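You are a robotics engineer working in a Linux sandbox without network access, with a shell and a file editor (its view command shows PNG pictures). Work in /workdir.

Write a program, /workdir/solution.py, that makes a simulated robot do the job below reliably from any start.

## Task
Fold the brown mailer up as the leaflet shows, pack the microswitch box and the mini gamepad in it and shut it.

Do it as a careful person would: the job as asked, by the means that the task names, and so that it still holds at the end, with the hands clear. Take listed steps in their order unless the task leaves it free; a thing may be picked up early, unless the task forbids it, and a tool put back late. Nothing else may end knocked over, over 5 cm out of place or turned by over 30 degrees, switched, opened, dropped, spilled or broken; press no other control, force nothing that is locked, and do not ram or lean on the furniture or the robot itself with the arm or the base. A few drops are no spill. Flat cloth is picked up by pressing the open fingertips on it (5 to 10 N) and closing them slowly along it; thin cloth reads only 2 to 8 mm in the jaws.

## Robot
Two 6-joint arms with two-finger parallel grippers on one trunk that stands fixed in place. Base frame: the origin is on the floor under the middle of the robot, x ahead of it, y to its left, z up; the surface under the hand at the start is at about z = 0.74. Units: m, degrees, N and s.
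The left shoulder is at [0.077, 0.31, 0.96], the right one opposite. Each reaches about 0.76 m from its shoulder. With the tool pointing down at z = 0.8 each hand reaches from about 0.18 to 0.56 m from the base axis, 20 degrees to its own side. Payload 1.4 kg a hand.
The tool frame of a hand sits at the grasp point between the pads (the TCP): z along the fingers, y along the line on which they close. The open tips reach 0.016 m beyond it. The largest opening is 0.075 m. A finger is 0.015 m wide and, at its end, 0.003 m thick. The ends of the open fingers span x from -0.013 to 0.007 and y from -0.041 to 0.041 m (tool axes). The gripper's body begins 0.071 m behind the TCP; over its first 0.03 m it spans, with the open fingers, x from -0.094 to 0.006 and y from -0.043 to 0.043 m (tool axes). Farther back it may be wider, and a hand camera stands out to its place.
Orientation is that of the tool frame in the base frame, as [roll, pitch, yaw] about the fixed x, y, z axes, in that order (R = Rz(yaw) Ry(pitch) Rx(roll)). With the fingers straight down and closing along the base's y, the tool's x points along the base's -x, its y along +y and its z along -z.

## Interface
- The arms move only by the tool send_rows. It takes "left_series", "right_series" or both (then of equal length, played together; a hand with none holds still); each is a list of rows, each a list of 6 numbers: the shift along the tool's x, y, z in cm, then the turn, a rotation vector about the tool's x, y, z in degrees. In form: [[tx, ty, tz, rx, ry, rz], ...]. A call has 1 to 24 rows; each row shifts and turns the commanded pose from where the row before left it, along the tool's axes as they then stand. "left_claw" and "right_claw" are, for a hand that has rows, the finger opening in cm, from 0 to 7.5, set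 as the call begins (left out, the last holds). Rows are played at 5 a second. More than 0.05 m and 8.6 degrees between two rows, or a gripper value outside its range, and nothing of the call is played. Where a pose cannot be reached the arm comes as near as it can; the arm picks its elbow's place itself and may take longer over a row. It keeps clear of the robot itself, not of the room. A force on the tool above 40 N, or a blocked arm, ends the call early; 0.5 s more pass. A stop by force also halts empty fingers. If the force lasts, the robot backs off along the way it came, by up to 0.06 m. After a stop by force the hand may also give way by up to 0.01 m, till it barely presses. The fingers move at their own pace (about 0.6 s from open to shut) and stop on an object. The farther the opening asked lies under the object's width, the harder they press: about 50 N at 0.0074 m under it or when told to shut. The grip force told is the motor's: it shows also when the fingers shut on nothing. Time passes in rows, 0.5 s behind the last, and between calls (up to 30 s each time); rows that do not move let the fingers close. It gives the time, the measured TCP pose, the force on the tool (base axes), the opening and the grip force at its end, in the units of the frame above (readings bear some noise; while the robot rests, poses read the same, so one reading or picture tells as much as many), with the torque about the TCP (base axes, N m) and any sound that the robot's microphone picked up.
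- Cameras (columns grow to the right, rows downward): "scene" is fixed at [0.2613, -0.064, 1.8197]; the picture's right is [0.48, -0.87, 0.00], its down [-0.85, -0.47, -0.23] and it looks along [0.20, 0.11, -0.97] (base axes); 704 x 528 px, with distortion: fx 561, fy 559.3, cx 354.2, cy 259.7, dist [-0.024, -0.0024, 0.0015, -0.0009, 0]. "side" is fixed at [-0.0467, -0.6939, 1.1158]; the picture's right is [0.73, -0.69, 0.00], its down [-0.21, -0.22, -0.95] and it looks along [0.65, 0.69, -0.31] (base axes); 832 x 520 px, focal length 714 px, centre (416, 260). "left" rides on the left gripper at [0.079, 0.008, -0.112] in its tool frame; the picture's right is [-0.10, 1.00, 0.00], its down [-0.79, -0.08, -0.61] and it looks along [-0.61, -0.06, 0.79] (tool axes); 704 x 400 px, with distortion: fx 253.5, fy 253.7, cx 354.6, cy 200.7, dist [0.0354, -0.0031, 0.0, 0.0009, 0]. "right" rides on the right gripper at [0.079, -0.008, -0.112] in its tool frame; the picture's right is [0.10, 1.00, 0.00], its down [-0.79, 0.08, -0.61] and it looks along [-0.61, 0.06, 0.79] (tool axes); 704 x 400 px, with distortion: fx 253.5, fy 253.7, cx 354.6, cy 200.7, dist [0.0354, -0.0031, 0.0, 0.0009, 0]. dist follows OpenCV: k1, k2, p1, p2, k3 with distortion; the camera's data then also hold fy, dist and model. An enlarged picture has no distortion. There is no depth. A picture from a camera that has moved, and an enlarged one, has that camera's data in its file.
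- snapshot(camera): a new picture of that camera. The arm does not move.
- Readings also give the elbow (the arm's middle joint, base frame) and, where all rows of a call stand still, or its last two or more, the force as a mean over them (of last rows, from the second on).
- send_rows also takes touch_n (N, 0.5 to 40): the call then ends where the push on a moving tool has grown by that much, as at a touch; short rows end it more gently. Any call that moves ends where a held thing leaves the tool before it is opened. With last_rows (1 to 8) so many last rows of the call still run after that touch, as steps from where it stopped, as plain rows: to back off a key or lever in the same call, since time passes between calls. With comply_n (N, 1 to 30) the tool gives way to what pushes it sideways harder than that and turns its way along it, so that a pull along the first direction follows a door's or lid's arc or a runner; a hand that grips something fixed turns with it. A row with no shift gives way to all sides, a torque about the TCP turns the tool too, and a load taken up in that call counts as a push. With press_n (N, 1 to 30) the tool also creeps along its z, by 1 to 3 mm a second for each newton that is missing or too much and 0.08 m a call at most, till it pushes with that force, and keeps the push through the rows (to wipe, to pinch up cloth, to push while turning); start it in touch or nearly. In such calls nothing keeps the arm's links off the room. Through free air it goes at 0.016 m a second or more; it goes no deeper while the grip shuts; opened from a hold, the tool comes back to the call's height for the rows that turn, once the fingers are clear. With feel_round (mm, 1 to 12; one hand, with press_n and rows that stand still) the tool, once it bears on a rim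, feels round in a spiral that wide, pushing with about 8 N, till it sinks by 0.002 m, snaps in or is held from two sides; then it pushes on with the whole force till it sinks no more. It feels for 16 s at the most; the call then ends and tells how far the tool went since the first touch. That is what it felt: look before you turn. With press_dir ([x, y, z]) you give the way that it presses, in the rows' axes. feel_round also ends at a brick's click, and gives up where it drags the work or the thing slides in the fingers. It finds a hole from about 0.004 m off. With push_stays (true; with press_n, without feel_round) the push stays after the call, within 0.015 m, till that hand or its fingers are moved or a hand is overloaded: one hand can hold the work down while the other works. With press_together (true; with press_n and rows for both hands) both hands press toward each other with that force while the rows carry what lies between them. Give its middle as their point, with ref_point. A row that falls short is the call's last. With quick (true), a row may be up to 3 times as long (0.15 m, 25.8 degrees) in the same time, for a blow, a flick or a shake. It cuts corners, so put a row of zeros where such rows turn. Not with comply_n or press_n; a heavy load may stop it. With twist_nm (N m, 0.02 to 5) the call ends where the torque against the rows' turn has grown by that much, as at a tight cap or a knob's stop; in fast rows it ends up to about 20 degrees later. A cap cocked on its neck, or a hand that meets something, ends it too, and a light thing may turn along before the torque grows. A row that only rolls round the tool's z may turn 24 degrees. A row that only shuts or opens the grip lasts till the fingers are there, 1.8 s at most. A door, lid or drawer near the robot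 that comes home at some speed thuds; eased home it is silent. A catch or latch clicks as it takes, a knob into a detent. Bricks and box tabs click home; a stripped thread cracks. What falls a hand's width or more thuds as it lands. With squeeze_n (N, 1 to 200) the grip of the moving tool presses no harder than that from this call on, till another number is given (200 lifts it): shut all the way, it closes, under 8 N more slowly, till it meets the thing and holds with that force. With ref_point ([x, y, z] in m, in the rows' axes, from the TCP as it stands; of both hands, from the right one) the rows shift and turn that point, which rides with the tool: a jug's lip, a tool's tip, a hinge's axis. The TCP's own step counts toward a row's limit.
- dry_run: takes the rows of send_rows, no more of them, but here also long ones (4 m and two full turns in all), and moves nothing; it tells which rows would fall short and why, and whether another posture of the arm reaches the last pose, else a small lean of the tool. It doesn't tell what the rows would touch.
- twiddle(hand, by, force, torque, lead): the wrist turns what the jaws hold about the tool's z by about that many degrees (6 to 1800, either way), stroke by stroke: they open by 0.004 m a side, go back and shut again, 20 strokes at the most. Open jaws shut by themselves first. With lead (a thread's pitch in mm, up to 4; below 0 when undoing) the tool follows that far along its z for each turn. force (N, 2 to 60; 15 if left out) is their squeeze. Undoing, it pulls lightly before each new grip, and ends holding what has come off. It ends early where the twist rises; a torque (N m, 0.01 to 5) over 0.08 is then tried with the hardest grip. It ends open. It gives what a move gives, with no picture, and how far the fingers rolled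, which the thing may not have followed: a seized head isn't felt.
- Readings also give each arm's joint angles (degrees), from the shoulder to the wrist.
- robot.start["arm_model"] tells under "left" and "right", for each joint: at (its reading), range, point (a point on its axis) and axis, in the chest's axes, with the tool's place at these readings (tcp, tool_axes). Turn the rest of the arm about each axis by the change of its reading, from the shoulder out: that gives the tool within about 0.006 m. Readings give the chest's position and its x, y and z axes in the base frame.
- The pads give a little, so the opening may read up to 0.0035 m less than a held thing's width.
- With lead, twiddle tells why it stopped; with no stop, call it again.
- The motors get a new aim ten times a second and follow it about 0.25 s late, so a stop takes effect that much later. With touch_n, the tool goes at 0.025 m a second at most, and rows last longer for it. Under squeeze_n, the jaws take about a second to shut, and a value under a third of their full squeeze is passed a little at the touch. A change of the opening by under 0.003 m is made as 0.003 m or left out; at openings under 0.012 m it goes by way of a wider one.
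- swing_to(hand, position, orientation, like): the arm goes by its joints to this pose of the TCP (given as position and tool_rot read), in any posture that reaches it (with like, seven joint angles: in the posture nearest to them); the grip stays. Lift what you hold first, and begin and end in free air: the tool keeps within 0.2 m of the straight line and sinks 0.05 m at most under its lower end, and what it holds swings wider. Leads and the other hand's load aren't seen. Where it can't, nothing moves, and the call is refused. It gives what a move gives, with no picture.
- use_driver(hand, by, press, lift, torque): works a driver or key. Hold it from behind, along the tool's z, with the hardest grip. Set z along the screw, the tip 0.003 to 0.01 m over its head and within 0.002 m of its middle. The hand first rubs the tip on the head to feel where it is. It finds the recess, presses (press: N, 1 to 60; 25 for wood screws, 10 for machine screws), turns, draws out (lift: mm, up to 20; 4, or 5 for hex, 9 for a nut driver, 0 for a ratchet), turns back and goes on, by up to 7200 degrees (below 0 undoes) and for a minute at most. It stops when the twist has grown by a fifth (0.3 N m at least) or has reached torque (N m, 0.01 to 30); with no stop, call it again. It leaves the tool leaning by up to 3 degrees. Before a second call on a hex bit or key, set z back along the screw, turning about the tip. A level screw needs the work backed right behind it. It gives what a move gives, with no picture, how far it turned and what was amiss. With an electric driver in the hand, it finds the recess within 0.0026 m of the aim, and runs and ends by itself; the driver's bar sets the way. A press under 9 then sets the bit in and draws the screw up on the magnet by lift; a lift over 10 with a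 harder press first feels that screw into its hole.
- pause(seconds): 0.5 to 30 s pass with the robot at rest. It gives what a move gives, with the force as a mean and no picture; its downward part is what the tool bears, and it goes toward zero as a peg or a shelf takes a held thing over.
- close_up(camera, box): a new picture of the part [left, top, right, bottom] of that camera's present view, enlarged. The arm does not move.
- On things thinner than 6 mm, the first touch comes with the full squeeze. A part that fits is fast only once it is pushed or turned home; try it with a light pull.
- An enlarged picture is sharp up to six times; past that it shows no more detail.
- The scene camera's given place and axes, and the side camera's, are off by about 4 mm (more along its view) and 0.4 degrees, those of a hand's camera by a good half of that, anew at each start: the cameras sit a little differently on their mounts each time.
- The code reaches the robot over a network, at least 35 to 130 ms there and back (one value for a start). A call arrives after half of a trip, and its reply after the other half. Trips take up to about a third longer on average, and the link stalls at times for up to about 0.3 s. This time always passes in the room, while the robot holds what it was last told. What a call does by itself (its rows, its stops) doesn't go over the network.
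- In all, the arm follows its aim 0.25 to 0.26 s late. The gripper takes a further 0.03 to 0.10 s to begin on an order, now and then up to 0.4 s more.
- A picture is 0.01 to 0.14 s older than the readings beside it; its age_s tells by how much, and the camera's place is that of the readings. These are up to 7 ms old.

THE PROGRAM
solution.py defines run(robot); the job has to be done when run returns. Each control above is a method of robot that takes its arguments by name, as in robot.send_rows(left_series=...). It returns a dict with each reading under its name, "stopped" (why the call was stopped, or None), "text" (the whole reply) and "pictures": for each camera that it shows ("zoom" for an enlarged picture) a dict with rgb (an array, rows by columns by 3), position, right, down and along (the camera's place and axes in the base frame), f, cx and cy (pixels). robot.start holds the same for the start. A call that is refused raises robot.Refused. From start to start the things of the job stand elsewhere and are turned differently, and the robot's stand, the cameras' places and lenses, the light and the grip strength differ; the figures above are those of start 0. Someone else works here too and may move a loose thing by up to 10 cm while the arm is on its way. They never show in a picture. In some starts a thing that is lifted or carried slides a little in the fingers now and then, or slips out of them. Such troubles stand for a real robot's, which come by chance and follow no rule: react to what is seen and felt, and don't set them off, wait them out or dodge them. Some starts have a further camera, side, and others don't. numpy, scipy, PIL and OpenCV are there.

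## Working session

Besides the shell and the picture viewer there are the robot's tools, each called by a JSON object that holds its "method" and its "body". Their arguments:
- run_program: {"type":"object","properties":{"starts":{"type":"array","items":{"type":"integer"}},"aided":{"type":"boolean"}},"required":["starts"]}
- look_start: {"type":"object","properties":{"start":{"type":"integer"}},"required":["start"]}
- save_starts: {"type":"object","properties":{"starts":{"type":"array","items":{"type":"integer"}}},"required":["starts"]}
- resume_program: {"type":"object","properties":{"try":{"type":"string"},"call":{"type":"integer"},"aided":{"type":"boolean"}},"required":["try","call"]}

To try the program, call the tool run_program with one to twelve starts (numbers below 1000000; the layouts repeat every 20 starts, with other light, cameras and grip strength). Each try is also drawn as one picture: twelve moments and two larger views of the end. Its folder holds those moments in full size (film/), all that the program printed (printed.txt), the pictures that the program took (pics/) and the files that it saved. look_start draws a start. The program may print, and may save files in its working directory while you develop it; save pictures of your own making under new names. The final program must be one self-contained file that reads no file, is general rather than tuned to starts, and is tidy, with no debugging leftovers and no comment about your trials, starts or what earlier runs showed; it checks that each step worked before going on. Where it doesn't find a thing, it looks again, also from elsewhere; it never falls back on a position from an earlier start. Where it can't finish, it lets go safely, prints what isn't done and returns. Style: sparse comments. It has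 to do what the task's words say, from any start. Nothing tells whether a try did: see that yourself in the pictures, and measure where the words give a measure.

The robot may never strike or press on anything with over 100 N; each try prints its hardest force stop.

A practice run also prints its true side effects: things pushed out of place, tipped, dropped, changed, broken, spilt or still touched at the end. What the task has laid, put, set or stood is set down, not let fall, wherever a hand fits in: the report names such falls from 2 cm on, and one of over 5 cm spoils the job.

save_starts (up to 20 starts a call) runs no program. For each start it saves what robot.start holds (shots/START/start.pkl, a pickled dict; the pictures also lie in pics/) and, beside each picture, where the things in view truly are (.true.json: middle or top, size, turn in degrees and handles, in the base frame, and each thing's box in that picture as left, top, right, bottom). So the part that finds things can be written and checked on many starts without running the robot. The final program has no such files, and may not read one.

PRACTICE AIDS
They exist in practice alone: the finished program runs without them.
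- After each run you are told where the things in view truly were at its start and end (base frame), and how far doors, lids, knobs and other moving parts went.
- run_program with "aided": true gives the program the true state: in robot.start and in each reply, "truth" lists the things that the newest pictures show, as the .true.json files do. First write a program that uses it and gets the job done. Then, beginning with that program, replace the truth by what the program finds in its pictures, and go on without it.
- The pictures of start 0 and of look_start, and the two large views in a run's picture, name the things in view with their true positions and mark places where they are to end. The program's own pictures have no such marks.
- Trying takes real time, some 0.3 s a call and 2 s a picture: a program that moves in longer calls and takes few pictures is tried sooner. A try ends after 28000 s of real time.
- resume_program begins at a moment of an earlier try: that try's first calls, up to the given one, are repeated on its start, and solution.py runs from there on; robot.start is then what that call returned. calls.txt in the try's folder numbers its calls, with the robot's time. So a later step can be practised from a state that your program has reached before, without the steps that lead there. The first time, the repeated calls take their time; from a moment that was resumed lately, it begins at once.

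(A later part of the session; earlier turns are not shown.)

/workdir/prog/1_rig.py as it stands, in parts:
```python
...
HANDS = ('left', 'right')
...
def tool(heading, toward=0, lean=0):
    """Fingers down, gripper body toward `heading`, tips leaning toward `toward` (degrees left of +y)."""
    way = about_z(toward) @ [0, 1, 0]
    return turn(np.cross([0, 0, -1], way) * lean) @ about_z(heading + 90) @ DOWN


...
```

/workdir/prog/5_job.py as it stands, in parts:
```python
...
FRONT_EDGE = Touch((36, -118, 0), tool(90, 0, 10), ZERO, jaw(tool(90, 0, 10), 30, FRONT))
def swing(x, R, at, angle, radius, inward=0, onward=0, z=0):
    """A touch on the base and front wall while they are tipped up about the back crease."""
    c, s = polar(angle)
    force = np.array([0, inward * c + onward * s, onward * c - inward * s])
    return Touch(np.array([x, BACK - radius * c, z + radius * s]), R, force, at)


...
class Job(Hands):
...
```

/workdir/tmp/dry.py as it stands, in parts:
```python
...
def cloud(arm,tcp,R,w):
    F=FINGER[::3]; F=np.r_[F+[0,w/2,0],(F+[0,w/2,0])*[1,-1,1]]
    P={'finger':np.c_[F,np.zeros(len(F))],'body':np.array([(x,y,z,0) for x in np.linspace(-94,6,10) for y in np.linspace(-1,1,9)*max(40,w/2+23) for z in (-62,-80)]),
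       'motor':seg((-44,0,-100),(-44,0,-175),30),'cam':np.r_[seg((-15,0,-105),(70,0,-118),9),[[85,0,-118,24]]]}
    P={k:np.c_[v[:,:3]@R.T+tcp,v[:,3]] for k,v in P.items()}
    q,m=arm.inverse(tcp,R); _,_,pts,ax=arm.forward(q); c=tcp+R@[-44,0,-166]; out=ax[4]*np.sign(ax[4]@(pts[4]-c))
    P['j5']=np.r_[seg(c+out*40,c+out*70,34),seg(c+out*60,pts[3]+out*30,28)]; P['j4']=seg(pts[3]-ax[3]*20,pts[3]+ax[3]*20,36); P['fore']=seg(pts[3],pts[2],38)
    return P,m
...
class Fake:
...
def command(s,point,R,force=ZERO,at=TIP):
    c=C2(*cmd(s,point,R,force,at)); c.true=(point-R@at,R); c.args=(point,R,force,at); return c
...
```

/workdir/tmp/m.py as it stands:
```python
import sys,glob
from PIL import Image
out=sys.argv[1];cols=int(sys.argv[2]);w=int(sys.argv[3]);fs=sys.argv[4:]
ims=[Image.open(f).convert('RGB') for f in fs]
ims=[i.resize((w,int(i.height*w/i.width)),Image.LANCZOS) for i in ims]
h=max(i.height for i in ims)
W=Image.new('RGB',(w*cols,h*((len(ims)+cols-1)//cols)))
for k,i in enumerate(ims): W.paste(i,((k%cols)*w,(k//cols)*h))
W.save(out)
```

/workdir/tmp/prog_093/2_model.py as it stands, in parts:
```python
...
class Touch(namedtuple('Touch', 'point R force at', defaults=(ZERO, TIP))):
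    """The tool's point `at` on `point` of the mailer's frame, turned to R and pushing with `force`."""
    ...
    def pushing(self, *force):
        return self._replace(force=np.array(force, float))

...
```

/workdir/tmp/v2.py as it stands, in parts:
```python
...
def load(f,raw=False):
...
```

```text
truly, parts that move: brown mailer left outer wall turns from 90 (shut) to 0 (open) degrees: -0 at the start, -0 to 90.5 on the way, 89.5 at the end; brown mailer left back ear turns from 90 (shut) to 0 (open) degrees: 0 at the start, 0 to 172 on the way, 89.5 at the end; brown mailer left wall top turns from 90 (shut) to 0 (open) degrees: -0 at the start, -0 to 99.3 on the way, 89.8 at the end; brown mailer left inner wall turns from 90 (shut) to 0 (open) degrees: -0 at the start, -0 to 110.7 on the way, 89.5 at the end; brown mailer left front ear turns from 90 (shut) to 0 (open) degrees: -0 at the start, -0 to 170 on the way, 89.4 at the end; brown mailer back wall turns from 90 (shut) to 0 (open) degrees: -0 at the start, -0 to 138.5 on the way, 91.2 at the end; brown mailer right front ear turns from 90 (shut) to 0 (open) degrees: -0 at the start, -0 to 172 on the way, 89.4 at the end; brown mailer left lid wing turns from 90 (shut) to 0 (open) degrees: 0 at the start, 0 to 172 on the way, 94.4 at the end

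start 130: the program ran to its end; ended at 807 s after 554 calls; force stops 0; side effects: none; picture: runs/100_start130/film.png
truly, at the start (base frame, m): brown mailer middle [0.365, 0.142, 0.741], turned -127.0 degrees; microswitch box middle [0.419, -0.22, 0.748], turned 107.0 degrees; brown mailer inside top [0.368, 0.139, 0.743], turned -127.0 degrees; mini gamepad middle [0.394, 0.476, 0.748], turned 165.0 degrees; brown mailer left front ear middle [0.366, 0.275, 0.741], turned to -0.0 degrees (shut 90.0, open 0.0); brown mailer front wall middle [0.301, 0.19, 0.741], turned to 0.0 degrees (shut 90.0, open 0.0); brown mailer right lid wing middle [0.435, -0.034, 0.741], turned to 0.0 degrees (shut 90.0, open 0.0); brown mailer left inner wall middle [0.475, 0.288, 0.741], turned to -0.0 degrees (shut 90.0, open 0.0); brown mailer left wall top middle [0.456, 0.262, 0.741], turned to -0.0 degrees (shut 90.0, open 0.0); brown mailer left outer wall middle [0.436, 0.236, 0.741], turned to -0.0 degrees (shut 90.0, open 0.0)
truly, at the end (base frame, m): brown mailer middle [0.403, -0.001, 0.741], turned -87.0 degrees; microswitch box middle [0.403, -0.009, 0.751], turned -86.0 degrees; brown mailer inside top [0.407, -0.001, 0.743], turned -87.0 degrees; mini gamepad middle [0.399, 0.0, 0.768], turned 93.0 degrees; brown mailer left wall top middle [0.398, 0.084, 0.801], turned to 89.7 degrees (shut 90.0, open 0.0); brown mailer right wall top middle [0.408, -0.086, 0.801], turned to 89.2 degrees (shut 90.0, open 0.0); brown mailer left front ear middle [0.369, 0.083, 0.77], turned to 89.4 degrees (shut 90.0, open 0.0); brown mailer left outer wall middle [0.398, 0.088, 0.771], turned to 89.5 degrees (shut 90.0, open 0.0); brown mailer left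 inner wall middle [0.398, 0.081, 0.772], turned to 89.6 degrees (shut 90.0, open 0.0); brown mailer right outer wall middle [0.408, -0.089, 0.771], turned to 89.5 degrees (shut 90.0, open 0.0); brown mailer left lid wing middle [0.4, 0.075, 0.777], turned to 94.1 degrees (shut 90.0, open 0.0); brown mailer right inner wall middle [0.407, -0.082, 0.772], turned to 90.1 degrees (shut 90.0, open 0.0); brown mailer left back ear middle [0.427, 0.086, 0.769], turned to 89.5 degrees (shut 90.0, open 0.0); brown mailer right lid wing middle [0.408, -0.077, 0.777], turned to 91.8 degrees (shut 90.0, open 0.0); brown mailer right back ear middle [0.436, -0.084, 0.769], turned to 89.5 degrees (shut 90.0, open 0.0); brown mailer lid middle [0.403, -0.001, 0.798], turned to 91.5 degrees (shut 90.0, open 0.0)
truly, parts that move: brown mailer left front ear turns from 90 (shut) to 0 (open) degrees: -0 at the start, -0 to 167.5 on the way, 89.4 at the end; brown mailer front wall turns from 90 (shut) to 0 (open) degrees: 0 at the start, -1.3 to 91.4 on the way, 89.2 at the end; brown mailer right lid wing turns from 90 (shut) to 0 (open) degrees: 0 at the start, 0 to 168.2 on the way, 91.8 at the end; brown mailer left inner wall turns from 90 (shut) to 0 (open) degrees: -0 at the start, -0 to 109.1 on the way, 89.6 at the end; brown mailer left wall top turns from 90 (shut) to 0 (open) degrees: -0 at the start, -0 to 99.3 on the way, 89.7 at the end; brown mailer left outer wall turns from 90 (shut) to 0 (open) degrees: -0 at the start, -0 to 90.5 on the way, 89.5 at the end; brown mailer right front ear turns from 90 (shut) to 0 (open) degrees: -0 at the start, -0 to 171.9 on the way, 89.4 at the end; brown mailer left back ear turns from 90 (shut) to 0 (open) degrees: 0 at the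 start, 0 to 172 on the way, 89.5 at the end

start 131: the program ran to its end; ended at 932 s after 652 calls; force stops 0; side effects: none; picture: runs/100_start131/film.png
truly, at the start (base frame, m): brown mailer middle [0.324, 0.063, 0.741], turned -123.0 degrees; microswitch box middle [0.38, -0.229, 0.748], turned -105.0 degrees; brown mailer inside top [0.327, 0.06, 0.743], turned -123.0 degrees; mini gamepad middle [0.423, 0.424, 0.748], turned 11.0 degrees; brown mailer right outer wall middle [0.26, -0.037, 0.741], turned to -0.0 degrees (shut 90.0, open 0.0); brown mailer right wall top middle [0.242, -0.064, 0.741], turned to -0.0 degrees (shut 90.0, open 0.0); brown mailer right back ear middle [0.333, -0.071, 0.741], turned to 0.0 degrees (shut 90.0, open 0.0); brown mailer right inner wall middle [0.225, -0.091, 0.741], turned to -0.0 degrees (shut 90.0, open 0.0); brown mailer right front ear middle [0.199, 0.015, 0.741], turned to -0.0 degrees (shut 90.0, open 0.0); brown mailer back wall middle [0.392, 0.019, 0.741], turned to -0.0 degrees (shut 90.0, open 0.0); brown mailer right lid wing middle [0.406, -0.107, 0.741], turned to 0.0 degrees (shut 90.0, open 0.0); brown mailer left front ear middle [0.314, 0.196, 0.741], turned to -0.0 degrees (shut 90.0, open 0.0); brown mailer front wall middle [0.256, 0.106, 0.741], turned to 0.0 degrees (shut 90.0, open 0.0); brown mailer left wall top middle [0.405, 0.19, 0.741], turned to -0.0 degrees (shut 90.0, open 0.0); brown mailer left inner wall middle [0.422, 0.217, 0.741], turned to -0.0 degrees (shut 90.0, open 0.0); brown mailer left outer wall middle [0.387, 0.162, 0.741], turned to -0.0 degrees (shut 90.0, open 0.0)
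truly, at the end (base frame, m): brown mailer middle [0.389, -0.002, 0.741], turned -84.0 degrees; microswitch box middle [0.389, -0.006, 0.751], turned -83.0 degrees; brown mailer inside top [0.393, -0.001, 0.743], turned -84.0 degrees; mini gamepad middle [0.39, 0.002, 0.768], turned -83.0 degrees; brown mailer left wall top middle [0.38, 0.083, 0.801], turned to 89.8 degrees (shut 90.0, open 0.0); brown mailer right wall top middle [0.399, -0.087, 0.801], turned to 90.0 degrees (shut 90.0, open 0.0); brown mailer right front ear middle [0.37, -0.09, 0.77], turned to 89.4 degrees (shut 90.0, open 0.0); brown mailer left outer wall middle [0.379, 0.086, 0.771], turned to 89.5 degrees (shut 90.0, open 0.0); brown mailer left front ear middle [0.351, 0.079, 0.77], turned to 89.4 degrees (shut 90.0, open 0.0); brown mailer right outer wall middle [0.399, -0.09, 0.771], turned to 89.5 degrees (shut 90.0, open 0.0); brown mailer left inner wall middle [0.38, 0.079, 0.772], turned to 89.5 degrees (shut 90.0, open 0.0); brown mailer left lid wing middle [0.382, 0.074, 0.777], turned to 93.1 degrees (shut 90.0, open 0.0); brown mailer left back ear middle [0.408, 0.086, 0.769], turned to 89.5 degrees (shut 90.0, open 0.0); brown mailer right inner wall middle [0.399, -0.083, 0.772], turned to 89.3 degrees (shut 90.0, open 0.0); brown mailer right lid wing middle [0.399, -0.077, 0.777], turned to 93.2 degrees (shut 90.0, open 0.0); brown mailer right back ear middle [0.427, -0.083, 0.769], turned to 89.5 degrees (shut 90.0, open 0.0)
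truly, parts that move: brown mailer right outer wall turns from 90 (shut) to 0 (open) degrees: -0 at the start, -0 to 90.4 on the way, 89.5 at the end; brown mailer right wall top turns from 90 (shut) to 0 (open) degrees: -0 at the start, -0 to 99.2 on the way, 90 at the end; brown mailer right back ear turns from 90 (shut) to 0 (open) degrees: 0 at the start, -4.4 to 169.9 on the way, 89.5 at the end; brown mailer right inner wall turns from 90 (shut) to 0 (open) degrees: -0 at the start, -0 to 109.7 on the way, 89.3 at the end; brown mailer right front ear turns from 90 (shut) to 0 (open) degrees: -0 at the start, -0 to 172 on the way, 89.4 at the end; brown mailer back wall turns from 90 (shut) to 0 (open) degrees: -0 at the start, -0 to 138.3 on the way, 91.2 at the end; brown mailer right lid wing turns from 90 (shut) to 0 (open) degrees: 0 at the start, 0 to 168.9 on the way, 93.2 at the end; brown mailer left front ear turns from 90 (shut) to 0 (open) degrees: -0 at the start, -0 to 168.8 on the way, 89.4 at the end

start 138: the program ran to its end; ended at 776 s after 517 calls; force stops 0; side effects: none; picture: runs/100_start138/film.png
truly, at the start (base frame, m): brown mailer middle [0.428, -0.063, 0.741], turned -104.0 degrees; microswitch box middle [0.416, -0.368, 0.748], turned -135.0 degrees; brown mailer inside top [0.432, -0.063, 0.743], turned -104.0 degrees; mini gamepad middle [0.524, 0.317, 0.748], turned -168.0 degrees; brown mailer left front ear middle [0.377, 0.061, 0.741], turned to -0.0 degrees (shut 90.0, open 0.0); brown mailer right front ear middle [0.325, -0.148, 0.741], turned to -0.0 degrees (shut 90.0, open 0.0); brown mailer right outer wall middle [0.399, -0.177, 0.741], turned to -0.0 degrees (shut 90.0, open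 0.0); brown mailer left wall top middle [0.464, 0.084, 0.741], turned to -0.0 degrees (shut 90.0, open 0.0); brown mailer left outer wall middle [0.456, 0.052, 0.741], turned to -0.0 degrees (shut 90.0, open 0.0); brown mailer right wall top middle [0.391, -0.209, 0.741], turned to -0.0 degrees (shut 90.0, open 0.0); brown mailer front wall middle [0.35, -0.043, 0.741], turned to 0.0 degrees (shut 90.0, open 0.0); brown mailer left inner wall middle [0.472, 0.115, 0.741], turned to -0.0 degrees (shut 90.0, open 0.0); brown mailer right inner wall middle [0.384, -0.24, 0.741], turned to -0.0 degrees (shut 90.0, open 0.0); brown mailer right back ear middle [0.479, -0.186, 0.741], turned to 0.0 degrees (shut 90.0, open 0.0); brown mailer left back ear middle [0.531, 0.023, 0.741], turned to 0.0 degrees (shut 90.0, open 0.0); brown mailer back wall middle [0.507, -0.082, 0.741], turned to -0.0 degrees (shut 90.0, open 0.0)
truly, at the end (base frame, m): brown mailer middle [0.386, -0.003, 0.741], turned -83.0 degrees; microswitch box middle [0.384, -0.008, 0.751], turned -81.0 degrees; brown mailer inside top [0.39, -0.002, 0.743], turned -83.0 degrees; mini gamepad middle [0.38, -0.003, 0.768], turned 96.0 degrees; brown mailer right wall top middle [0.397, -0.087, 0.801], turned to 89.9 degrees (shut 90.0, open 0.0); brown mailer left wall top middle [0.375, 0.082, 0.801], turned to 90.0 degrees (shut 90.0, open 0.0); brown mailer right front ear middle [0.368, -0.091, 0.77], turned to 89.4 degrees (shut 90.0, open 0.0); brown mailer right outer wall middle [0.397, -0.091, 0.771], turned to 89.5 degrees (shut 90.0, open 0.0); brown mailer left outer wall middle [0.374, 0.085, 0.771], turned to 89.5 degrees (shut 90.0, open 0.0); brown mailer left front ear middle [0.346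, 0.078, 0.77], turned to 89.4 degrees (shut 90.0, open 0.0); brown mailer right inner wall middle [0.396, -0.084, 0.772], turned to 89.4 degrees (shut 90.0, open 0.0); brown mailer right lid wing middle [0.397, -0.078, 0.777], turned to 93.6 degrees (shut 90.0, open 0.0); brown mailer left inner wall middle [0.375, 0.078, 0.772], turned to 89.3 degrees (shut 90.0, open 0.0); brown mailer left lid wing middle [0.377, 0.072, 0.777], turned to 93.0 degrees (shut 90.0, open 0.0); brown mailer left back ear middle [0.403, 0.085, 0.769], turned to 89.5 degrees (shut 90.0, open 0.0); brown mailer right back ear middle [0.425, -0.084, 0.769], turned to 89.5 degrees (shut 90.0, open 0.0)
truly, parts that move: brown mailer left front ear turns from 90 (shut) to 0 (open) degrees: -0 at the start, -0 to 172 on the way, 89.4 at the end; brown mailer right front ear turns from 90 (shut) to 0 (open) degrees: -0 at the start, -0 to 171.9 on the way, 89.4 at the end; brown mailer right outer wall turns from 90 (shut) to 0 (open) degrees: -0 at the start, -0.7 to 90.5 on the way, 89.5 at the end; brown mailer left wall top turns from 90 (shut) to 0 (open) degrees: -0 at the start, -0 to 99 on the way, 90 at the end; brown mailer left outer wall turns from 90 (shut) to 0 (open) degrees: -0 at the start, -0.8 to 90.5 on the way, 89.5 at the end; brown mailer right wall top turns from 90 (shut) to 0 (open) degrees: -0 at the start, -0 to 99.1 on the way, 89.9 at the end; brown mailer front wall turns from 90 (shut) to 0 (open) degrees: 0 at the start, -4.5 to 92.8 on the way, 89.2 at the end; brown mailer left inner wall turns from 90 (shut) to 0 (open) degrees: -0 at the start, -0 to 108.3 on the way, 89.3 at the end

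start 139: the program ran to its end; ended at 787 s after 551 calls; force stops 0; side effects: none; picture: runs/100_start139/film.png
truly, at the start (base frame, m): brown mailer middle [0.344, -0.003, 0.741], turned -59.0 degrees; microswitch box middle [0.31, -0.268, 0.748], turned -176.0 degrees; brown mailer inside top [0.348, -0.001, 0.743], turned -59.0 degrees; mini gamepad middle [0.364, 0.342, 0.748], turned 11.0 degrees; brown mailer right front ear middle [0.333, -0.136, 0.741], turned to -0.0 degrees (shut 90.0, open 0.0); brown mailer left outer wall middle [0.283, 0.098, 0.741], turned to -0.0 degrees (shut 90.0, open 0.0); brown mailer left back ear middle [0.356, 0.13, 0.741], turned to 0.0 degrees (shut 90.0, open 0.0); brown mailer left wall top middle [0.266, 0.126, 0.741], turned to -0.0 degrees (shut 90.0, open 0.0); brown mailer front wall middle [0.275, -0.045, 0.741], turned to 0.0 degrees (shut 90.0, open 0.0); brown mailer left inner wall middle [0.249, 0.153, 0.741], turned to -0.0 degrees (shut 90.0, open 0.0); brown mailer right outer wall middle [0.406, -0.104, 0.741], turned to -0.0 degrees (shut 90.0, open 0.0); brown mailer right wall top middle [0.423, -0.132, 0.741], turned to -0.0 degrees (shut 90.0, open 0.0); brown mailer left front ear middle [0.22, 0.047, 0.741], turned to -0.0 degrees (shut 90.0, open 0.0); brown mailer left lid wing middle [0.43, 0.165, 0.741], turned to 0.0 degrees (shut 90.0, open 0.0); brown mailer right inner wall middle [0.44, -0.159, 0.741], turned to -0.0 degrees (shut 90.0, open 0.0); brown mailer back wall middle [0.414, 0.039, 0.741], turned to -0.0 degrees (shut 90.0, open 0.0)
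truly, at the end (base frame, m): brown mailer middle [0.393, -0.003, 0.741], turned -83.0 degrees; mini gamepad middle [0.394, 0.0, 0.768], turned -85.0 degrees; brown mailer left wall top middle [0.384, 0.081, 0.801], turned to 90.2 degrees (shut 90.0, open 0.0); brown mailer right wall top middle [0.403, -0.088, 0.801], turned to 90.0 degrees (shut 90.0, open 0.0); brown mailer right front ear middle [0.374, -0.091, 0.77], turned to 89.4 degrees (shut 90.0, open 0.0); brown mailer left outer wall middle [0.383, 0.084, 0.771], turned to 89.5 degrees (shut 90.0, open 0.0); brown mailer left front ear middle [0.354, 0.078, 0.77], turned to 89.4 degrees (shut 90.0, open 0.0); brown mailer right outer wall middle [0.403, -0.091, 0.771], turned to 89.5 degrees (shut 90.0, open 0.0); brown mailer left inner wall middle [0.384, 0.077, 0.772], turned to 89.1 degrees (shut 90.0, open 0.0); brown mailer right inner wall middle [0.402, -0.084, 0.772], turned to 89.3 degrees (shut 90.0, open 0.0); brown mailer left lid wing middle [0.386, 0.071, 0.777], turned to 94.5 degrees (shut 90.0, open 0.0); brown mailer right lid wing middle [0.403, -0.079, 0.777], turned to 93.1 degrees (shut 90.0, open 0.0); yellow t-shirt middle [0.549, 0.517, 0.772], its own corners (two of the hem, then the upper outer ends) [[0.544, 0.596, 0.741], [0.553, 0.524, 0.741], [0.451, 0.468, 0.741], [0.626, 0.572, 0.741]], the middle of its top edge [0.527, 0.433, 0.745], 20% lying open; brown mailer left back ear middle [0.412, 0.084, 0.769], turned to 89.5 degrees (shut 90.0, open 0.0); brown mailer front wall middle [0.342, -0.009, 0.771], turned to 89.2 degrees (shut 90.0, open 0.0); brown mailer lid middle [0.394, -0.003, 0.798], turned to 91.5 degrees (shut 90.0, open 0.0)
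truly, parts that move: brown mailer right front ear turns from 90 (shut) to 0 (open) degrees: -0 at the start, -0 to 170.3 on the way, 89.4 at the end; brown mailer left outer wall turns from 90 (shut) to 0 (open) degrees: -0 at the start, -0.7 to 90.5 on the way, 89.5 at the end; brown mailer left back ear turns from 90 (shut) to 0 (open) degrees: 0 at the start, 0 to 172 on the way, 89.5 at the end; brown mailer left wall top turns from 90 (shut) to 0 (open) degrees: -0 at the start, -0 to 98.9 on the way, 90.2 at the end; brown mailer front wall turns from 90 (shut) to 0 (open) degrees: 0 at the start, -2.1 to 92.4 on the way, 89.2 at the end; brown mailer left inner wall turns from 90 (shut) to 0 (open) degrees: -0 at the start, -0 to 110.9 on the way, 89.1 at the end; brown mailer right outer wall turns from 90 (shut) to 0 (open) degrees: -0 at the start, -0.6 to 90.4 on the way, 89.5 at the end; brown mailer right wall top turns from 90 (shut) to 0 (open) degrees: -0 at the start, -0 to 99.2 on the way, 90 at the end
```

```bash
cd /workdir; cp -r prog tmp/prog_100; for d in runs/100*; do echo "## $d"; grep -E '^(VIS|MISHAP|ERR|end)|\*[0-9]|>> [^h]|thud' $d/log.txt | cut -c1-190 | sed -E 's/(L|R)(BE|FE|O|I)=[0-9]+ //g'; done
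```

```text
## runs/100_start121
== 122 tip_base*2 t153 
== 150 drag*2 t191 base=27 |359 2 -84
end back=91 front=89 LT=90 LW=93 lid=92 RT=90 RW=94 tuck=88 |379 6 -79
## runs/100_start123
== 94 drag*2 t82  |352 1 -89
VIS! 254 seat (416 7 -87) back=86 q0.26 e(0 0 0) back/88 RO/90
VIS! 263 roll (409 11 -87) back=86 q0.23 e(-1 -1 0) back/88 RO/90
VIS! 301 seat (412 16 -87) back=87 q0.27 e(0 0 0) back/88 RO/90
VIS! 310 roll (402 20 -88) back=87 q0.23 e(-1 0 0) back/88 RO/90
== 348 roll_side*3 t507 
   >> stopped in row 5 (right hand): the held thing left the tool; the commanded pose is now the measured one
end back=91 front=89 LT=90 LW=95 lid=92 RT=90 RW=92 tuck=88 |401 2 -85
## runs/100_start124
VIS! 272 seat (421 -23 -88) back=91 q0.33 e(5 2 0) LO/90 back/89
end back=91 front=89 LT=90 LW=93 lid=92 RT=89 RW=92 tuck=88 |397 -8 -84
## runs/100_start125
== 107 tip_base*2 t132 
MISHAP the fingers came down on the mini gamepad [('counted', 1866), ('pack', 1488), ('pick', 1406)]
== 460 pack*2 t642 
end back=91 front=89 LT=90 LW=94 lid=92 RT=89 RW=91 tuck=88 |404 -2 -88
## runs/100_start129
   >> stopped in row 5 (right hand): the held thing left the tool; the commanded pose is now the measured one
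end back=91 front=89 LT=90 LW=94 lid=92 RT=89 RW=92 tuck=88 |396 5 -78
## runs/100_start130
== 94 drag*2 t84  |351 6 -92
end back=91 front=89 LT=90 LW=94 lid=92 RT=89 RW=92 tuck=88 |403 -1 -87
## runs/100_start131
== 90 drag*2 t85  |353 5 -94
   >> right hand out of reach, approached as far as the arm can: row 16 (row 16: the arm would meet the other arm; short by 0.004 m and 0.0 degrees)
MISHAP an arm was stopped on its way [('counted', 1866), ('tip_base', 1106), ('lift_edge', 1090)]
== 181 tip_base*3 t200 
== 213 drag*2 t241 base=26 |344 0 -84
end back=91 front=89 LT=90 LW=93 lid=92 RT=90 RW=93 tuck=88 |389 -2 -84
## runs/100_start138
end back=91 front=89 LT=90 LW=93 lid=92 RT=90 RW=94 tuck=88 |386 -3 -83
## runs/100_start139
   >> stopped in row 6 (right hand): the held thing left the tool; the commanded pose is now the measured one
end back=91 front=89 LT=90 LW=94 lid=92 RT=90 RW=93 tuck=88 |393 -3 -83
## runs/100_start67
VIS! 505 leave_tuck (381 2 -78) lid=92 tuck=100 q0.40 e(0 0 0) lid/92 tuck/88
end back=91 front=89 LT=90 LW=93 lid=92 RT=90 RW=94 tuck=88 |383 2 -78
## runs/100_start68
== 125 tip_base*2 t139 
end back=91 front=89 LT=90 LW=95 lid=92 RT=89 RW=93 tuck=88 |402 1 -86
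## runs/100_start74
VIS! 451 fold_flap (409 0 -89) LW=96 q0.16 e(5 1 1) LW/95
   >> stopped in row 9 (right hand): the held thing left the tool; the commanded pose is now the measured one
end back=91 front=89 LT=90 LW=95 lid=92 RT=89 RW=93 tuck=88 |401 -5 -88
```

```bash
cd /workdir && for s in 121 125 68 131; do echo "## $s"; awk '/tip_base r\(36/{f=1} f&&/press|lift_edge|MISHAP|>>|recover/{print} /== .* tip_base/{exit}' runs/100_start$s/log.txt | grep -v 'press l(-20 100 12)\|press l(-20 100 4)\|lift_edge r(36 -118 10)' | cut -c1-130; done
```

```text
## 121
  press l(-22 96 11)e(-2 0 -2)F(0 -7 -14)w0 
  lift_edge r(36 -118 0)e(-1 3 -2)F(-1 2 -5)w30 
  lift_edge r(36 -108 2)e(0 0 0)F(-2 6 -1)w30 
  lift_edge r(36 -79 93)e(3 -29 1)F(-1 1 0)w30 base=3
  see 91 lift_edge (418 3 -87) base=3 q0.19 e(0 -1 0) base/3
  press l(-24 98 10)e(-3 1 -1)F(2 2 -15)w0 
  lift_edge r(36 -118 0)e(-1 3 -1)F(0 0 -7)w30 base=0
  lift_edge r(36 -108 1)e(2 -2 0)F(-4 9 -1)w30 back=2
  lift_edge r(36 -78 92)e(-3 1 4)F(6 -1 -1)w30 back=0 base=31 front=6 |423 1 -86
  see 111 lift_edge (420 1 -86) base=31 q0.20 e(0 0 0) base/31
  lift_edge r(36 -97 55)e(-3 16 1)F(0 -1 0)w30 base=9 front=1
## 125
  press l(-24 98 8)e(-1 -1 0)F(2 3 -16)w0 
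  lift_edge r(36 -118 0)e(-2 2 0)F(1 1 -4)w30 
  lift_edge r(36 -108 0)e(0 1 0)F(-3 7 -2)w30 
  lift_edge r(36 -80 92)e(10 -36 -5)F(3 0 2)w30  |373 0 -87
  see 76 lift_edge (372 0 -87) base=-2 q0.15 e(0 0 0) base/0
  press l(-23 98 8)e(-1 -2 -1)F(0 -3 -15)w0 
  lift_edge r(36 -118 0)e(-2 3 1)F(0 1 -5)w30 
  lift_edge r(36 -108 -1)e(-3 1 -1)F(-2 6 -1)w30 
  lift_edge r(36 -80 91)e(-7 2 3)F(-3 7 0)w30 base=31 front=6 |375 -3 -86
  see 96 lift_edge (374 -2 -86) base=30 q0.17 e(1 0 0) base/31
  lift_edge r(36 -99 54)e(-6 15 0)F(5 -4 2)w30 base=8 front=1
## 68
  press l(-24 98 9)e(-2 -1 -1)F(-1 -3 -14)w0 
  lift_edge r(36 -118 0)e(-2 2 1)F(0 0 -2)w30 
  lift_edge r(36 -108 -1)e(-3 1 0)F(-3 7 -3)w30 
  lift_edge r(36 -80 91)e(1 -28 -1)F(0 1 -1)w30 base=3 |350 -2 -88
  see 86 lift_edge (348 -3 -88) base=3 q0.17 e(-2 0 0) base/3
  press l(-24 98 9)e(-1 -1 -1)F(1 0 -16)w0 
  lift_edge r(36 -118 0)e(-1 3 1)F(0 1 -3)w30 base=0
  lift_edge r(36 -108 -1)e(-1 -4 0)F(-7 7 -4)w30 back=2
  lift_edge r(36 -76 88)e(-6 0 3)F(-1 6 0)w30 back=-1 base=32 front=6
  see 114 lift_edge (350 -5 -87) base=32 q0.20 e(-1 0 0) base/32
  lift_edge r(36 -95 52)e(-5 15 2)F(-6 3 -1)w30 base=9 front=1
## 131
  press l(-21 99 10)e(0 0 -1)F(2 0 -15)w0 
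  lift_edge r(36 -118 0)e(-2 2 0)F(0 1 -3)w30 
  lift_edge r(36 -108 0)e(-2 1 0)F(-2 7 -2)w31 
   >> right hand out of reach, approached as far as the arm can: row 16 (row 16: the arm would meet the other arm; short by 0.004 
MISHAP an arm was stopped on its way [('counted', 1866), ('tip_base', 1106), ('lift_edge', 1090)]
  see 117 recover (355 1 -91) base=0 q0.29 e(1 0 0) base/0
  press l(-21 97 10)e(-1 0 -2)F(2 -3 -15)w0 
  lift_edge r(36 -118 0)e(-2 3 0)F(-1 1 -5)w30 
  lift_edge r(36 -108 0)e(-3 1 0)F(-2 6 -2)w31 
  lift_edge r(36 -80 92)e(5 -28 0)F(5 0 1)w30 base=3
  see 140 lift_edge (356 -2 -90) base=2 q0.09 e(1 0 0) base/3
  press l(-22 98 10)e(0 -1 -1)F(1 -1 -15)w0 
  lift_edge r(36 -118 0)e(0 3 0)F(1 -1 -3)w30 base=0
  lift_edge r(36 -108 0)e(1 -1 0)F(1 5 -3)w30 back=2
  lift_edge r(36 -78 90)e(-5 -12 5)F(-1 7 1)w31 back=-1 base=36 front=6 |361 -6 -88
  see 170 lift_edge (360 -6 -88) base=36 q0.07 e(0 1 0) base/36
  lift_edge r(36 -97 54)e(-5 15 2)F(-1 1 0)w30 base=13 front=1
```

```bash
cd /workdir && awk '/pinch_ears/{f=1} f{print} /roll_side\*3/{exit}' runs/100_start123/log.txt | grep -v 'draw_back_up' | cut -c1-150 | sed -E 's/^ +//' | head -64
```

```text
see 208 pinch_ears (420 -1 -90) back=80 q0.25 e(0 1 0) back/80
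pinch_ears r(42 -58 36)e(0 0 0)F(1 -1 -10)w3 back=80 front=78
pinch_ears l(-86 6 19)e(1 -1 -2)F(1 1 -1)w18 
pinch_ears l(-86 6 5)e(4 5 -2)F(2 3 -11)w18 
pinch_ears l(-86 8 14)e(-2 1 0)F(6 8 -3)w18 
pinch_ears l(-86 8 14)e(0 -1 0)F(-3 -4 2)w18 
pinch_ears l(-86 8 14)e(0 -1 1)F(-2 -1 2)w18 
pinch_ears l(-86 6 6)e(-2 -5 -2)F(-1 -3 -16)w2 r(42 -50 37)e(0 1 0)F(-1 5 -11)w3 back=88 front=87 LFE=90
pinch_ears r(42 -50 37)e(1 0 0)F(-1 4 -2)w3 
see 221 pinch_ears (421 -1 -90) back=87 front=88 q0.23 e(0 0 0) back/88 front/87
let_go r(44 -52 37)e(-2 0 1)F(0 -1 0)w30 
let_go r(154 -72 122)e(-1 -2 0)F(2 -4 2)w30 lid=-2
== 225 pinch_ears t316 
roll r(235 -30 15)e(-2 -1 -2)F(0 0 -1)w0 
roll l(-83 9 51)e(0 0 5)F(-3 -5 3)w2  |420 2 -89
roll r(197 -30 15)e(-2 1 2)F(-2 -1 1)w0 
roll r(206 -6 43)e(-3 1 -1)F(-2 -2 2)w0 RI=3 RO=6 RT=3
roll l(-83 9 9)e(0 0 0)F(0 -1 -17)w2 RI=6 RO=12 RT=7 |416 7 -88
roll r(144 -21 95)e(2 2 -2)F(-3 -4 3)w0 RI=8 RO=54
see 234 roll (415 6 -88) back=86 RO=54 q0.23 e(0 0 0) back/88 RO/54
roll r(127 -39 117)e(2 -2 -2)F(-1 -4 -1)w0 RI=4 RO=70 RT=5
roll r(61 -17 94)e(-4 1 3)F(-3 2 -2)w45 RBE=90 RFE=90 RI=13 RO=90 RT=26
roll r(44 -17 67)e(-5 3 6)F(0 1 -2)w46 RI=11 RT=83
roll r(47 -17 45)e(-12 2 6)F(-1 1 -3)w46 RI=37 RO=88 RT=98
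roll r(68 -12 22)e(2 -1 -4)F(0 1 -3)w46 RI=39
roll r(75 -12 22)e(1 -3 -2)F(2 -1 0)w30 RI=54 RO=90
seat r(75 -7 30)e(1 4 3)F(2 1 -1)w30 RI=56
seat r(85 -7 30)e(1 2 3)F(2 0 -1)w9 RI=110 RT=70
>> heard: click
seat r(84 -9 27)e(5 -1 1)F(-2 1 -11)w9 RI=100 RT=80
seat r(80 -8 26)e(1 2 1)F(-2 3 -13)w10 
seat r(79 -10 25)e(0 0 0)F(-10 4 -16)w11 
seat r(79 -10 25)e(0 0 0)F(-12 6 -18)w13 RI=98 RT=83
seat r(85 -7 30)e(0 2 5)F(5 -4 -1)w9 
seat r(85 -7 30)e(0 2 6)F(2 -1 2)w30 
seat r(180 -19 108)e(-1 -1 0)F(2 -2 0)w30 
VIS! 254 seat (416 7 -87) back=86 RO=77 q0.26 e(0 0 0) back/88 RO/90
roll r(235 -30 15)e(-1 1 -3)F(1 3 -2)w0 
roll l(-84 10 51)e(0 0 7)F(-1 0 1)w2  |417 10 -87
roll r(197 -30 15)e(-2 1 2)F(1 2 -2)w0 
roll r(206 -6 43)e(2 -2 -3)F(-1 -3 2)w0 
roll l(-84 10 9)e(0 0 0)F(2 3 -18)w2  |410 13 -87
roll r(144 -21 95)e(6 3 -6)F(-1 -1 1)w0 
VIS! 263 roll (409 11 -87) back=86 RO=78 q0.23 e(-1 -1 0) back/88 RO/90
roll r(127 -39 117)e(5 -1 -4)F(0 -6 3)w0 
roll r(61 -17 94)e(5 11 5)F(-4 6 -2)w45 
roll r(44 -17 67)e(-18 20 22)F(-2 3 0)w45 
roll r(47 -17 45)e(-28 17 18)F(-2 1 -1)w45 
roll r(68 -12 22)e(-4 6 4)F(-2 1 -2)w45 
roll r(75 -12 22)e(-1 2 3)F(1 -1 0)w30 
seat r(75 -7 30)e(-2 2 4)F(-4 3 -2)w30 
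seat r(85 -7 30)e(1 0 4)F(1 0 -1)w9 
seat r(84 -7 26)e(3 -1 0)F(1 0 -12)w9 
seat r(81 -6 26)e(2 2 2)F(-3 1 -13)w10 
seat r(79 -8 25)e(0 0 0)F(-7 3 -15)w12 
seat r(79 -7 24)e(0 0 1)F(-12 6 -16)w14 RI=95 RT=86
seat r(79 -7 24)e(0 3 -2)F(-17 11 -18)w14 LBE=91 LO=2 |412 16 -88
seat r(85 -7 30)e(0 3 8)F(3 -3 -1)w9 
seat r(85 -7 30)e(1 1 7)F(3 -1 3)w30 
seat r(85 -7 30)e(1 2 5)F(1 -1 -1)w9 
seat r(84 -9 25)e(4 -1 0)F(-1 1 -14)w9 
seat r(80 -8 26)e(3 1 0)F(-8 4 -21)w9 
seat r(77 -9 25)e(0 0 0)F(-6 4 -19)w12 RI=93 RT=88
seat r(78 -9 25)e(-1 0 1)F(-11 6 -22)w13 
```

```bash
cd /workdir && cat > tmp/scan_pin2.py <<'EOF'
import sys
src=open('/workdir/tmp/dry.py').read().split("job=Job(Fake())")[0]
exec(src)
np.set_printoptions(precision=1,suppress=True)
job=Job(Fake())
def clear(C):
    return sorted(((np.linalg.norm(a[:,None,:3]-b[None,:,:3],axis=2)-a[:,None,3]-b[None,:,3]).min().round(),k,l) for k,a in C['left'].items() for l,b in C['right'].items() for a,b in [(a[::5] if len(a)>200 else a,b[::5] if len(b)>200 else b)])[:2]
for d in sorted(glob.glob('/workdir/runs/100*'))+glob.glob('/workdir/runs/094_start91')+glob.glob('/workdir/runs/099_start111'):
    E=pickle.load(open(sorted(glob.glob(d+'/ck_*.pkl'))[0],'rb'))['err']
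    for h in HANDS: job.rig.arms[h].error=E[h]
    job.pose=np.array([353,3,-93.]); out=[]
    for spot,R in (((-21,99),tool(-90,-94,41)),):
      for top in (28,35):
        l=job.command('left',Touch((*spot,10),R).pushing(1,-2,-15)); C={'left':cloud(job.rig.arms['left'],*l[:2],0)[0]}
        r=job.command('right',swing(36,FRONT_EDGE.R,FRONT_EDGE.at,top,161,7,2.2,0)); C['right']=cloud(job.rig.arms['right'],*r[:2],30)[0]; out.append(clear(C))
    print(d[-12:],*[' '.join('%d %s-%s'%o for o in x)+' |' for x in out],E['left'][:6],E['right'][:6])
EOF
python3 tmp/scan_pin2.py; grep -hE '(see|VIS!) [0-9]+ seat' runs/09[34]*/log.txt runs/089*/log.txt runs/100*/log.txt | grep -oE '[LR]O=[0-9]+' | cut -d= -f2 | sort -n | uniq -c | tr -s ' \n' ' '
```

```text
100_start121 26 fore-j5 70 body-finger | 19 fore-j5 60 fore-body | [-0.   0.1 -0.5 -2.3  0.5 -0.2] [-0.3 -0.  -0.3  1.4 -1.   3.8]
100_start123 31 fore-j5 72 fore-body | 24 fore-j5 61 fore-body | [ 0.   0.4 -0.4 -0.3  1.  -2.9] [-0.2  0.4 -0.2  3.  -0.4  1.8]
100_start124 24 fore-j5 64 j4-body | 18 fore-j5 54 fore-body | [-0.   0.2 -0.   0.6 -0.2 -0.3] [-0.2  0.2  0.   1.9 -1.3 -3.3]
100_start125 39 fore-j5 80 j4-body | 34 fore-j5 70 j4-body | [ 0.4 -0.3  0.1 -1.4  3.1 -3. ] [-0.1  0.2 -0.2  0.8  1.5 -3.3]
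100_start129 28 fore-j5 70 fore-body | 23 fore-j5 59 fore-body | [ 0.2 -0.1 -0.6 -0.7  0.3 -0.8] [-0.1  0.1 -0.4  1.8 -0.7 -4. ]
100_start130 23 fore-j5 65 fore-body | 19 fore-j5 54 fore-body | [-0.4  0.   0.  -0.4 -1.8  0.1] [0.2 0.6 0.3 1.1 2.4 0.9]
100_start131 26 fore-j5 71 fore-body | 19 fore-j5 59 fore-body | [-0.6 -0.3  0.  -5.4 -2.2 -0.6] [-0.3  0.2  0.5  2.1 -0.9  3.2]
100_start138 16 fore-j5 55 j4-body | 11 fore-j5 44 j4-body | [-0.3  0.2 -0.6  2.6 -1.2 -0.8] [-0.2  0.6  0.4 -0.3 -0.6 -1.7]
100_start139 21 fore-j5 58 j4-body | 16 fore-j5 47 j4-body | [ 0.1 -0.1  0.1  2.7  0.1  1.8] [-0.1  0.7 -0.3  1.5  0.2 -0.1]
/100_start67 26 fore-j5 63 body-finger | 21 fore-j5 56 fore-body | [0.3 0.4 0.  0.7 2.4 1.3] [ 0.2  0.7 -0.1  2.2  1.1  3.7]
/100_start68 21 fore-j5 62 fore-body | 15 fore-j5 51 fore-body | [-0.3  0.6  0.1 -0.7 -2.3 -1.3] [-0.1  0.4  0.3  1.5 -0.4 -0.8]
/100_start74 21 fore-j5 60 body-finger | 16 fore-j5 49 j4-body | [-0.   0.5 -0.1  2.7  1.2  1. ] [0.3 0.7 0.3 1.6 1.4 0.8]
/094_start91 25 fore-j5 70 fore-body | 18 fore-j5 57 fore-body | [-0.6  0.1  0.1 -5.5 -2.4 -0.2] [-0.3  0.3  0.2  2.3 -0.6  3.2]
099_start111 26 fore-j5 71 fore-body | 20 fore-j5 59 fore-body | [-0.5 -0.3  0.5 -5.5 -2.3 -0.3] [-0.4  0.3  0.8  1.8 -0.6  3.1]
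 1 76 1 77 11 89 37 90 19 91 3 92 5 98 1 99 
```

```bash
cd /workdir && cat tmp/v9.py | head -30; awk '/== .* pack t/{f=1} f&&/pick|MISHAP|back_off|recover|packed|pack /{print} /pack\*2/{exit}' runs/100_start125/log.txt | cut -c1-150 | head -16; grep -h 'pick' runs/100*/log.txt | awk '{print $2,$3}' | sort -k1,1n -k2,2n | awk '{a[$1]=a[$1]" "$2} END{for(k in a) print k, a[k]}' | cut -c1-260
```

```text
# v9.py run:look,... : overlay fit (green) and truth (red), cropped
exec(open('/workdir/tmp/v2.py').read())
ims=[]
for k in sys.argv[1].split(','):
    r,n=k.split(':'); L=load(glob.glob(f'/workdir/runs/{r}/look_{n}.pkl')[0])
    q,p,a=measure(L['cams'],*L['prior'],spreads(L,L['prior'][1]),L.get('loaded',[L['holder']] if L['holder'] else [])); tp=L['true'][0]+L['shift']; ta={**L['true'][1]}
    print(k,p,tp,{h:(round(a[h]),round(ta.get(h,0))) for h in a if abs(a[h]-ta.get(h,0))>3},'%.2f'%q)
    for c in L['cams']:
        e=Edges(c,p,a); e2=Edges(c,tp,ta)
        if len(e.uv)<5: ims.append(np.zeros((10,10,3),'u1')); continue
        lo,hi=np.r_[e.uv,e2.uv].min(0)-12,np.r_[e.uv,e2.uv].max(0)+12; z=min(440/(hi-lo)[0],330/(hi-lo)[1])
        im=cv2.warpAffine(c.rgb,np.array([[z,0,-z*lo[0]],[0,z,-z*lo[1]]]),(440,330),flags=cv2.INTER_CUBIC); im=(255*(im/255)**.7).astype('u1')
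        for E,col in ((e2,(255,0,0)),(e,(0,255,0))):
            for u in (E.uv-lo)*z: im[min(329,int(u[1]+.5)),min(439,int(u[0]+.5))]=col
        ims.append(im)
tile(ims,3)
== 382 pack t549 
  see 400 pack (405 8 -63) q0.32 e(2 1 0) 
   packed? scene 0.23 -381 339
   packed? left 0.00 416 -561
   packed? right 0.00 416 -561
   pick 110 0.74 [-2.  6.  3.]
   pick 45 0.71 [ 0. -2.  0.]
MISHAP the fingers came down on the mini gamepad [('counted', 1866), ('pack', 1488), ('pick', 1406)]
  back_off l(-320 303 58)e(0 1 5)F(-2 -10 3)w75 
  back_off l(-370 303 83)e(0 0 3)F(-2 -7 0)w75 
  see 425 recover (406 7 -63) q0.33 e(2 0 -1) 
  see 428 pack (406 7 -63) q0.33 e(2 0 -1) 
   packed? scene 0.26 -381 344
   packed? left 0.00 416 -560
   packed? right 0.00 416 -560
   pick 110 0.80 [-6.  0.  9.]
45  0.44 0.46 0.49 0.50 0.52 0.53 0.55 0.56 0.56 0.57 0.58 0.59 0.59 0.61 0.63 0.64 0.65 0.65 0.65 0.66 0.71 0.71 0.72 0.72 0.73 0.74 0.75 0.76 0.76 0.77 0.77 0.81 0.81 0.82 0.82 0.82 0.82 0.83
110  0.60 0.61 0.63 0.65 0.66 0.66 0.67 0.67 0.67 0.68 0.68 0.68 0.68 0.69 0.70 0.70 0.70 0.71 0.71 0.72 0.73 0.74 0.74 0.74 0.75 0.75 0.75 0.76 0.77 0.77 0.78 0.78 0.80 0.80 0.81 0.81 0.82 0.82
the  fingers
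70  0.77
```

```bash
cd /workdir && python3 - <<'EOF'
import pickle,glob,json,os
d='runs/100_start125'
for f in sorted(glob.glob(d+'/look_*.pkl')):
    n=int(f[-7:-4])
    if n<25 or 375<n<460:
        t=pickle.load(open(f,'rb'))['T'].get('mini gamepad'); print(n,t and (t['centre'],t['yaw']))
os.system(f"sed -n '398,416p' {d}/calls.txt | cut -c1-90; ls {d}/pics | grep png | sed -n '1,400p' | tr '\n' ' ' | cut -c1-100; ls {d}/pics | wc -l")
EOF
python3 tmp/v9.py 100_start123:254 | tail -1
```

```text
398 575.3 s close_up
399 575.4 s snapshot
400 575.4 s snapshot
401 577.3 s snapshot
402 577.8 s snapshot
403 578.4 s snapshot
404 581.8 s send_rows
405 581.8 s snapshot
406 582.4 s snapshot
407 586.3 s send_rows
408 586.4 s snapshot
409 588.1 s send_rows
410 588.1 s snapshot
411 590.1 s send_rows
412 590.9 s swing_to
413 591.7 s swing_to
414 592.6 s send_rows
415 595.7 s send_rows
416 596.6 s send_rows
000_left.png 000_right.png 000_scene.png 000_side.png 002_scene.png 003_zoom.png 005_left.png 006_ri
408
22 ([0.527, 0.427, 0.748], 86.0)
382 ([0.527, 0.427, 0.748], 86.0)
388 ([0.527, 0.427, 0.748], 86.0)
393 ([0.527, 0.427, 0.748], 86.0)
400 ([0.527, 0.427, 0.748], 86.0)
425 ([0.527, 0.427, 0.748], 86.0)
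428 ([0.527, 0.427, 0.748], 86.0)
446 ([0.295, 0.204, 0.919], -64.0)
100_start123:254 [416.4   7.1 -87.5] [416.3   7.  -87.9] {'left back ear': (87, 90), 'left front ear': (84, 90), 'right outer': (77, 90)} 0.25
```

View /workdir/tmp/a.png

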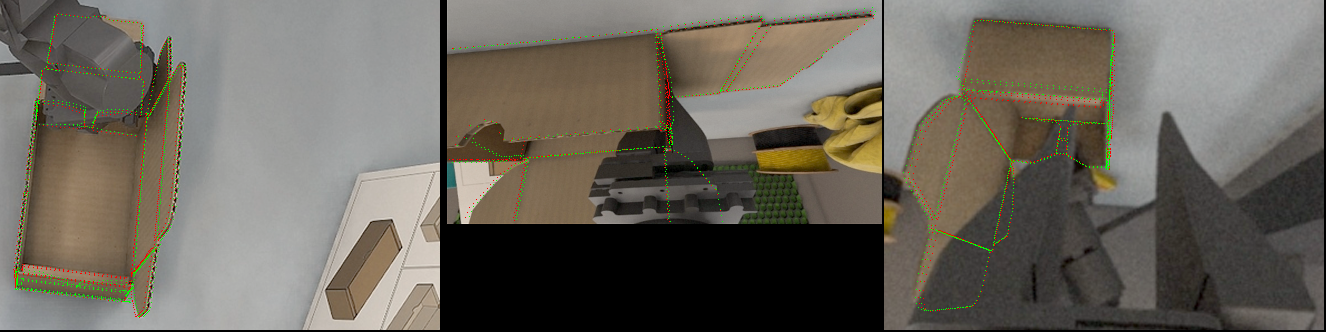

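```bash
cd /workdir && ls runs/100_start125/pics | grep -E '^4[0-4].*png' | tr '\n' ' '; sed -n '429,445p' runs/100_start125/calls.txt | tr '\n' ';'; grep -A8 'MISHAP' runs/100_start125/log.txt | tail -2; grep -A12 'pick 110 0.80' runs/100_start125/log.txt | head -5 | cut -c1-120; cd runs/100_start125/pics; python3 /workdir/tmp/m.py /workdir/tmp/a.png 2 560 408_left.png 410_left.png $(ls 43[3-9]_left.png | head -2)
```

```text
400_right.png 402_right.png 409_zoom.png 410_left.png 418_right.png 423_zoom.png 424_left.png 425_right.png 429_zoom.png 430_left.png 431_right.png 434_zoom.png 435_left.png 436_right.png 442_zoom.png 443_left.png 444_right.png 445_scene.png 446_left.png 447_right.png 449_scene.png 429 604.1 s snapshot;430 604.6 s snapshot;431 605.1 s snapshot;432 608.6 s send_rows;433 608.6 s snapshot;434 609.1 s snapshot;435 612.4 s send_rows;436 612.4 s snapshot;437 614.1 s send_rows;438 614.1 s snapshot;439 616.2 s send_rows;440 618.5 s send_rows;441 619.5 s send_rows;442 620.7 s send_rows;443 622.8 s send_rows;444 627.2 s send_rows;445 627.2 s close_up;   packed? right 0.00 416 -560
   pick 110 0.80 [-6.  0.  9.]
   pick 110 0.80 [-6.  0.  9.]
   pick 45 0.81 [-2.  2.  3.]
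  pack l(-224 -9 180)e(0 0 2)F(-1 0 2)w48 
  see 446 pack (405 8 -62) q0.36 e(1 0 0) 
  pack l(-124 -19 175)e(1 -3 2)F(6 3 3)w48 Traceback (most recent call last):
  File "/workdir/tmp/m.py", line 4, in <module>
    ims=[Image.open(f).convert('RGB') for f in fs]
         ~~~~~~~~~~^^^
    fp = builtins.open(filename, "rb")
FileNotFoundError: [Errno 2] No such file or directory: '408_left.png'
```

View /workdir/tmp/a.png

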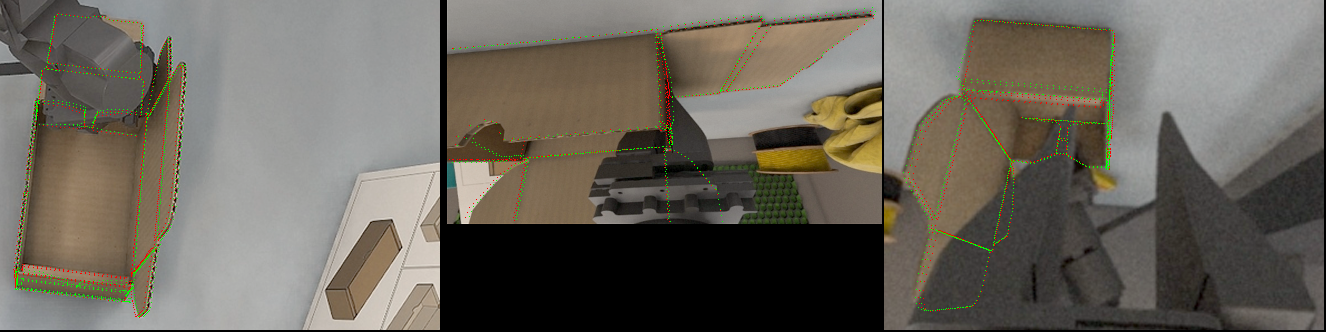

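```bash
cd /workdir/runs/100_start125/pics; python3 - <<'EOF'
import json,glob,os
L=[]
for f in sorted(glob.glob('*_left.json')):
    j=json.load(open(f)); p=j['position']
    if p[1]>.33 and p[0]>.38 and int(f[:3])>100: L.append(f[:-5]+'.png'); print(f,[round(v,3) for v in p],[round(v,2) for v in j['along']])
os.system('python3 /workdir/tmp/m.py /workdir/tmp/a.png 2 520 '+' '.join(L[:4]))
EOF
```

```text
452_left.json [0.539, 0.513, 0.976] [-0.09, -0.64, -0.77]
454_left.json [0.535, 0.518, 0.913] [-0.06, -0.64, -0.77]
480_left.json [0.499, 0.362, 0.986] [0.26, 0.53, -0.81]
482_left.json [0.507, 0.357, 0.92] [0.18, 0.56, -0.81]
```

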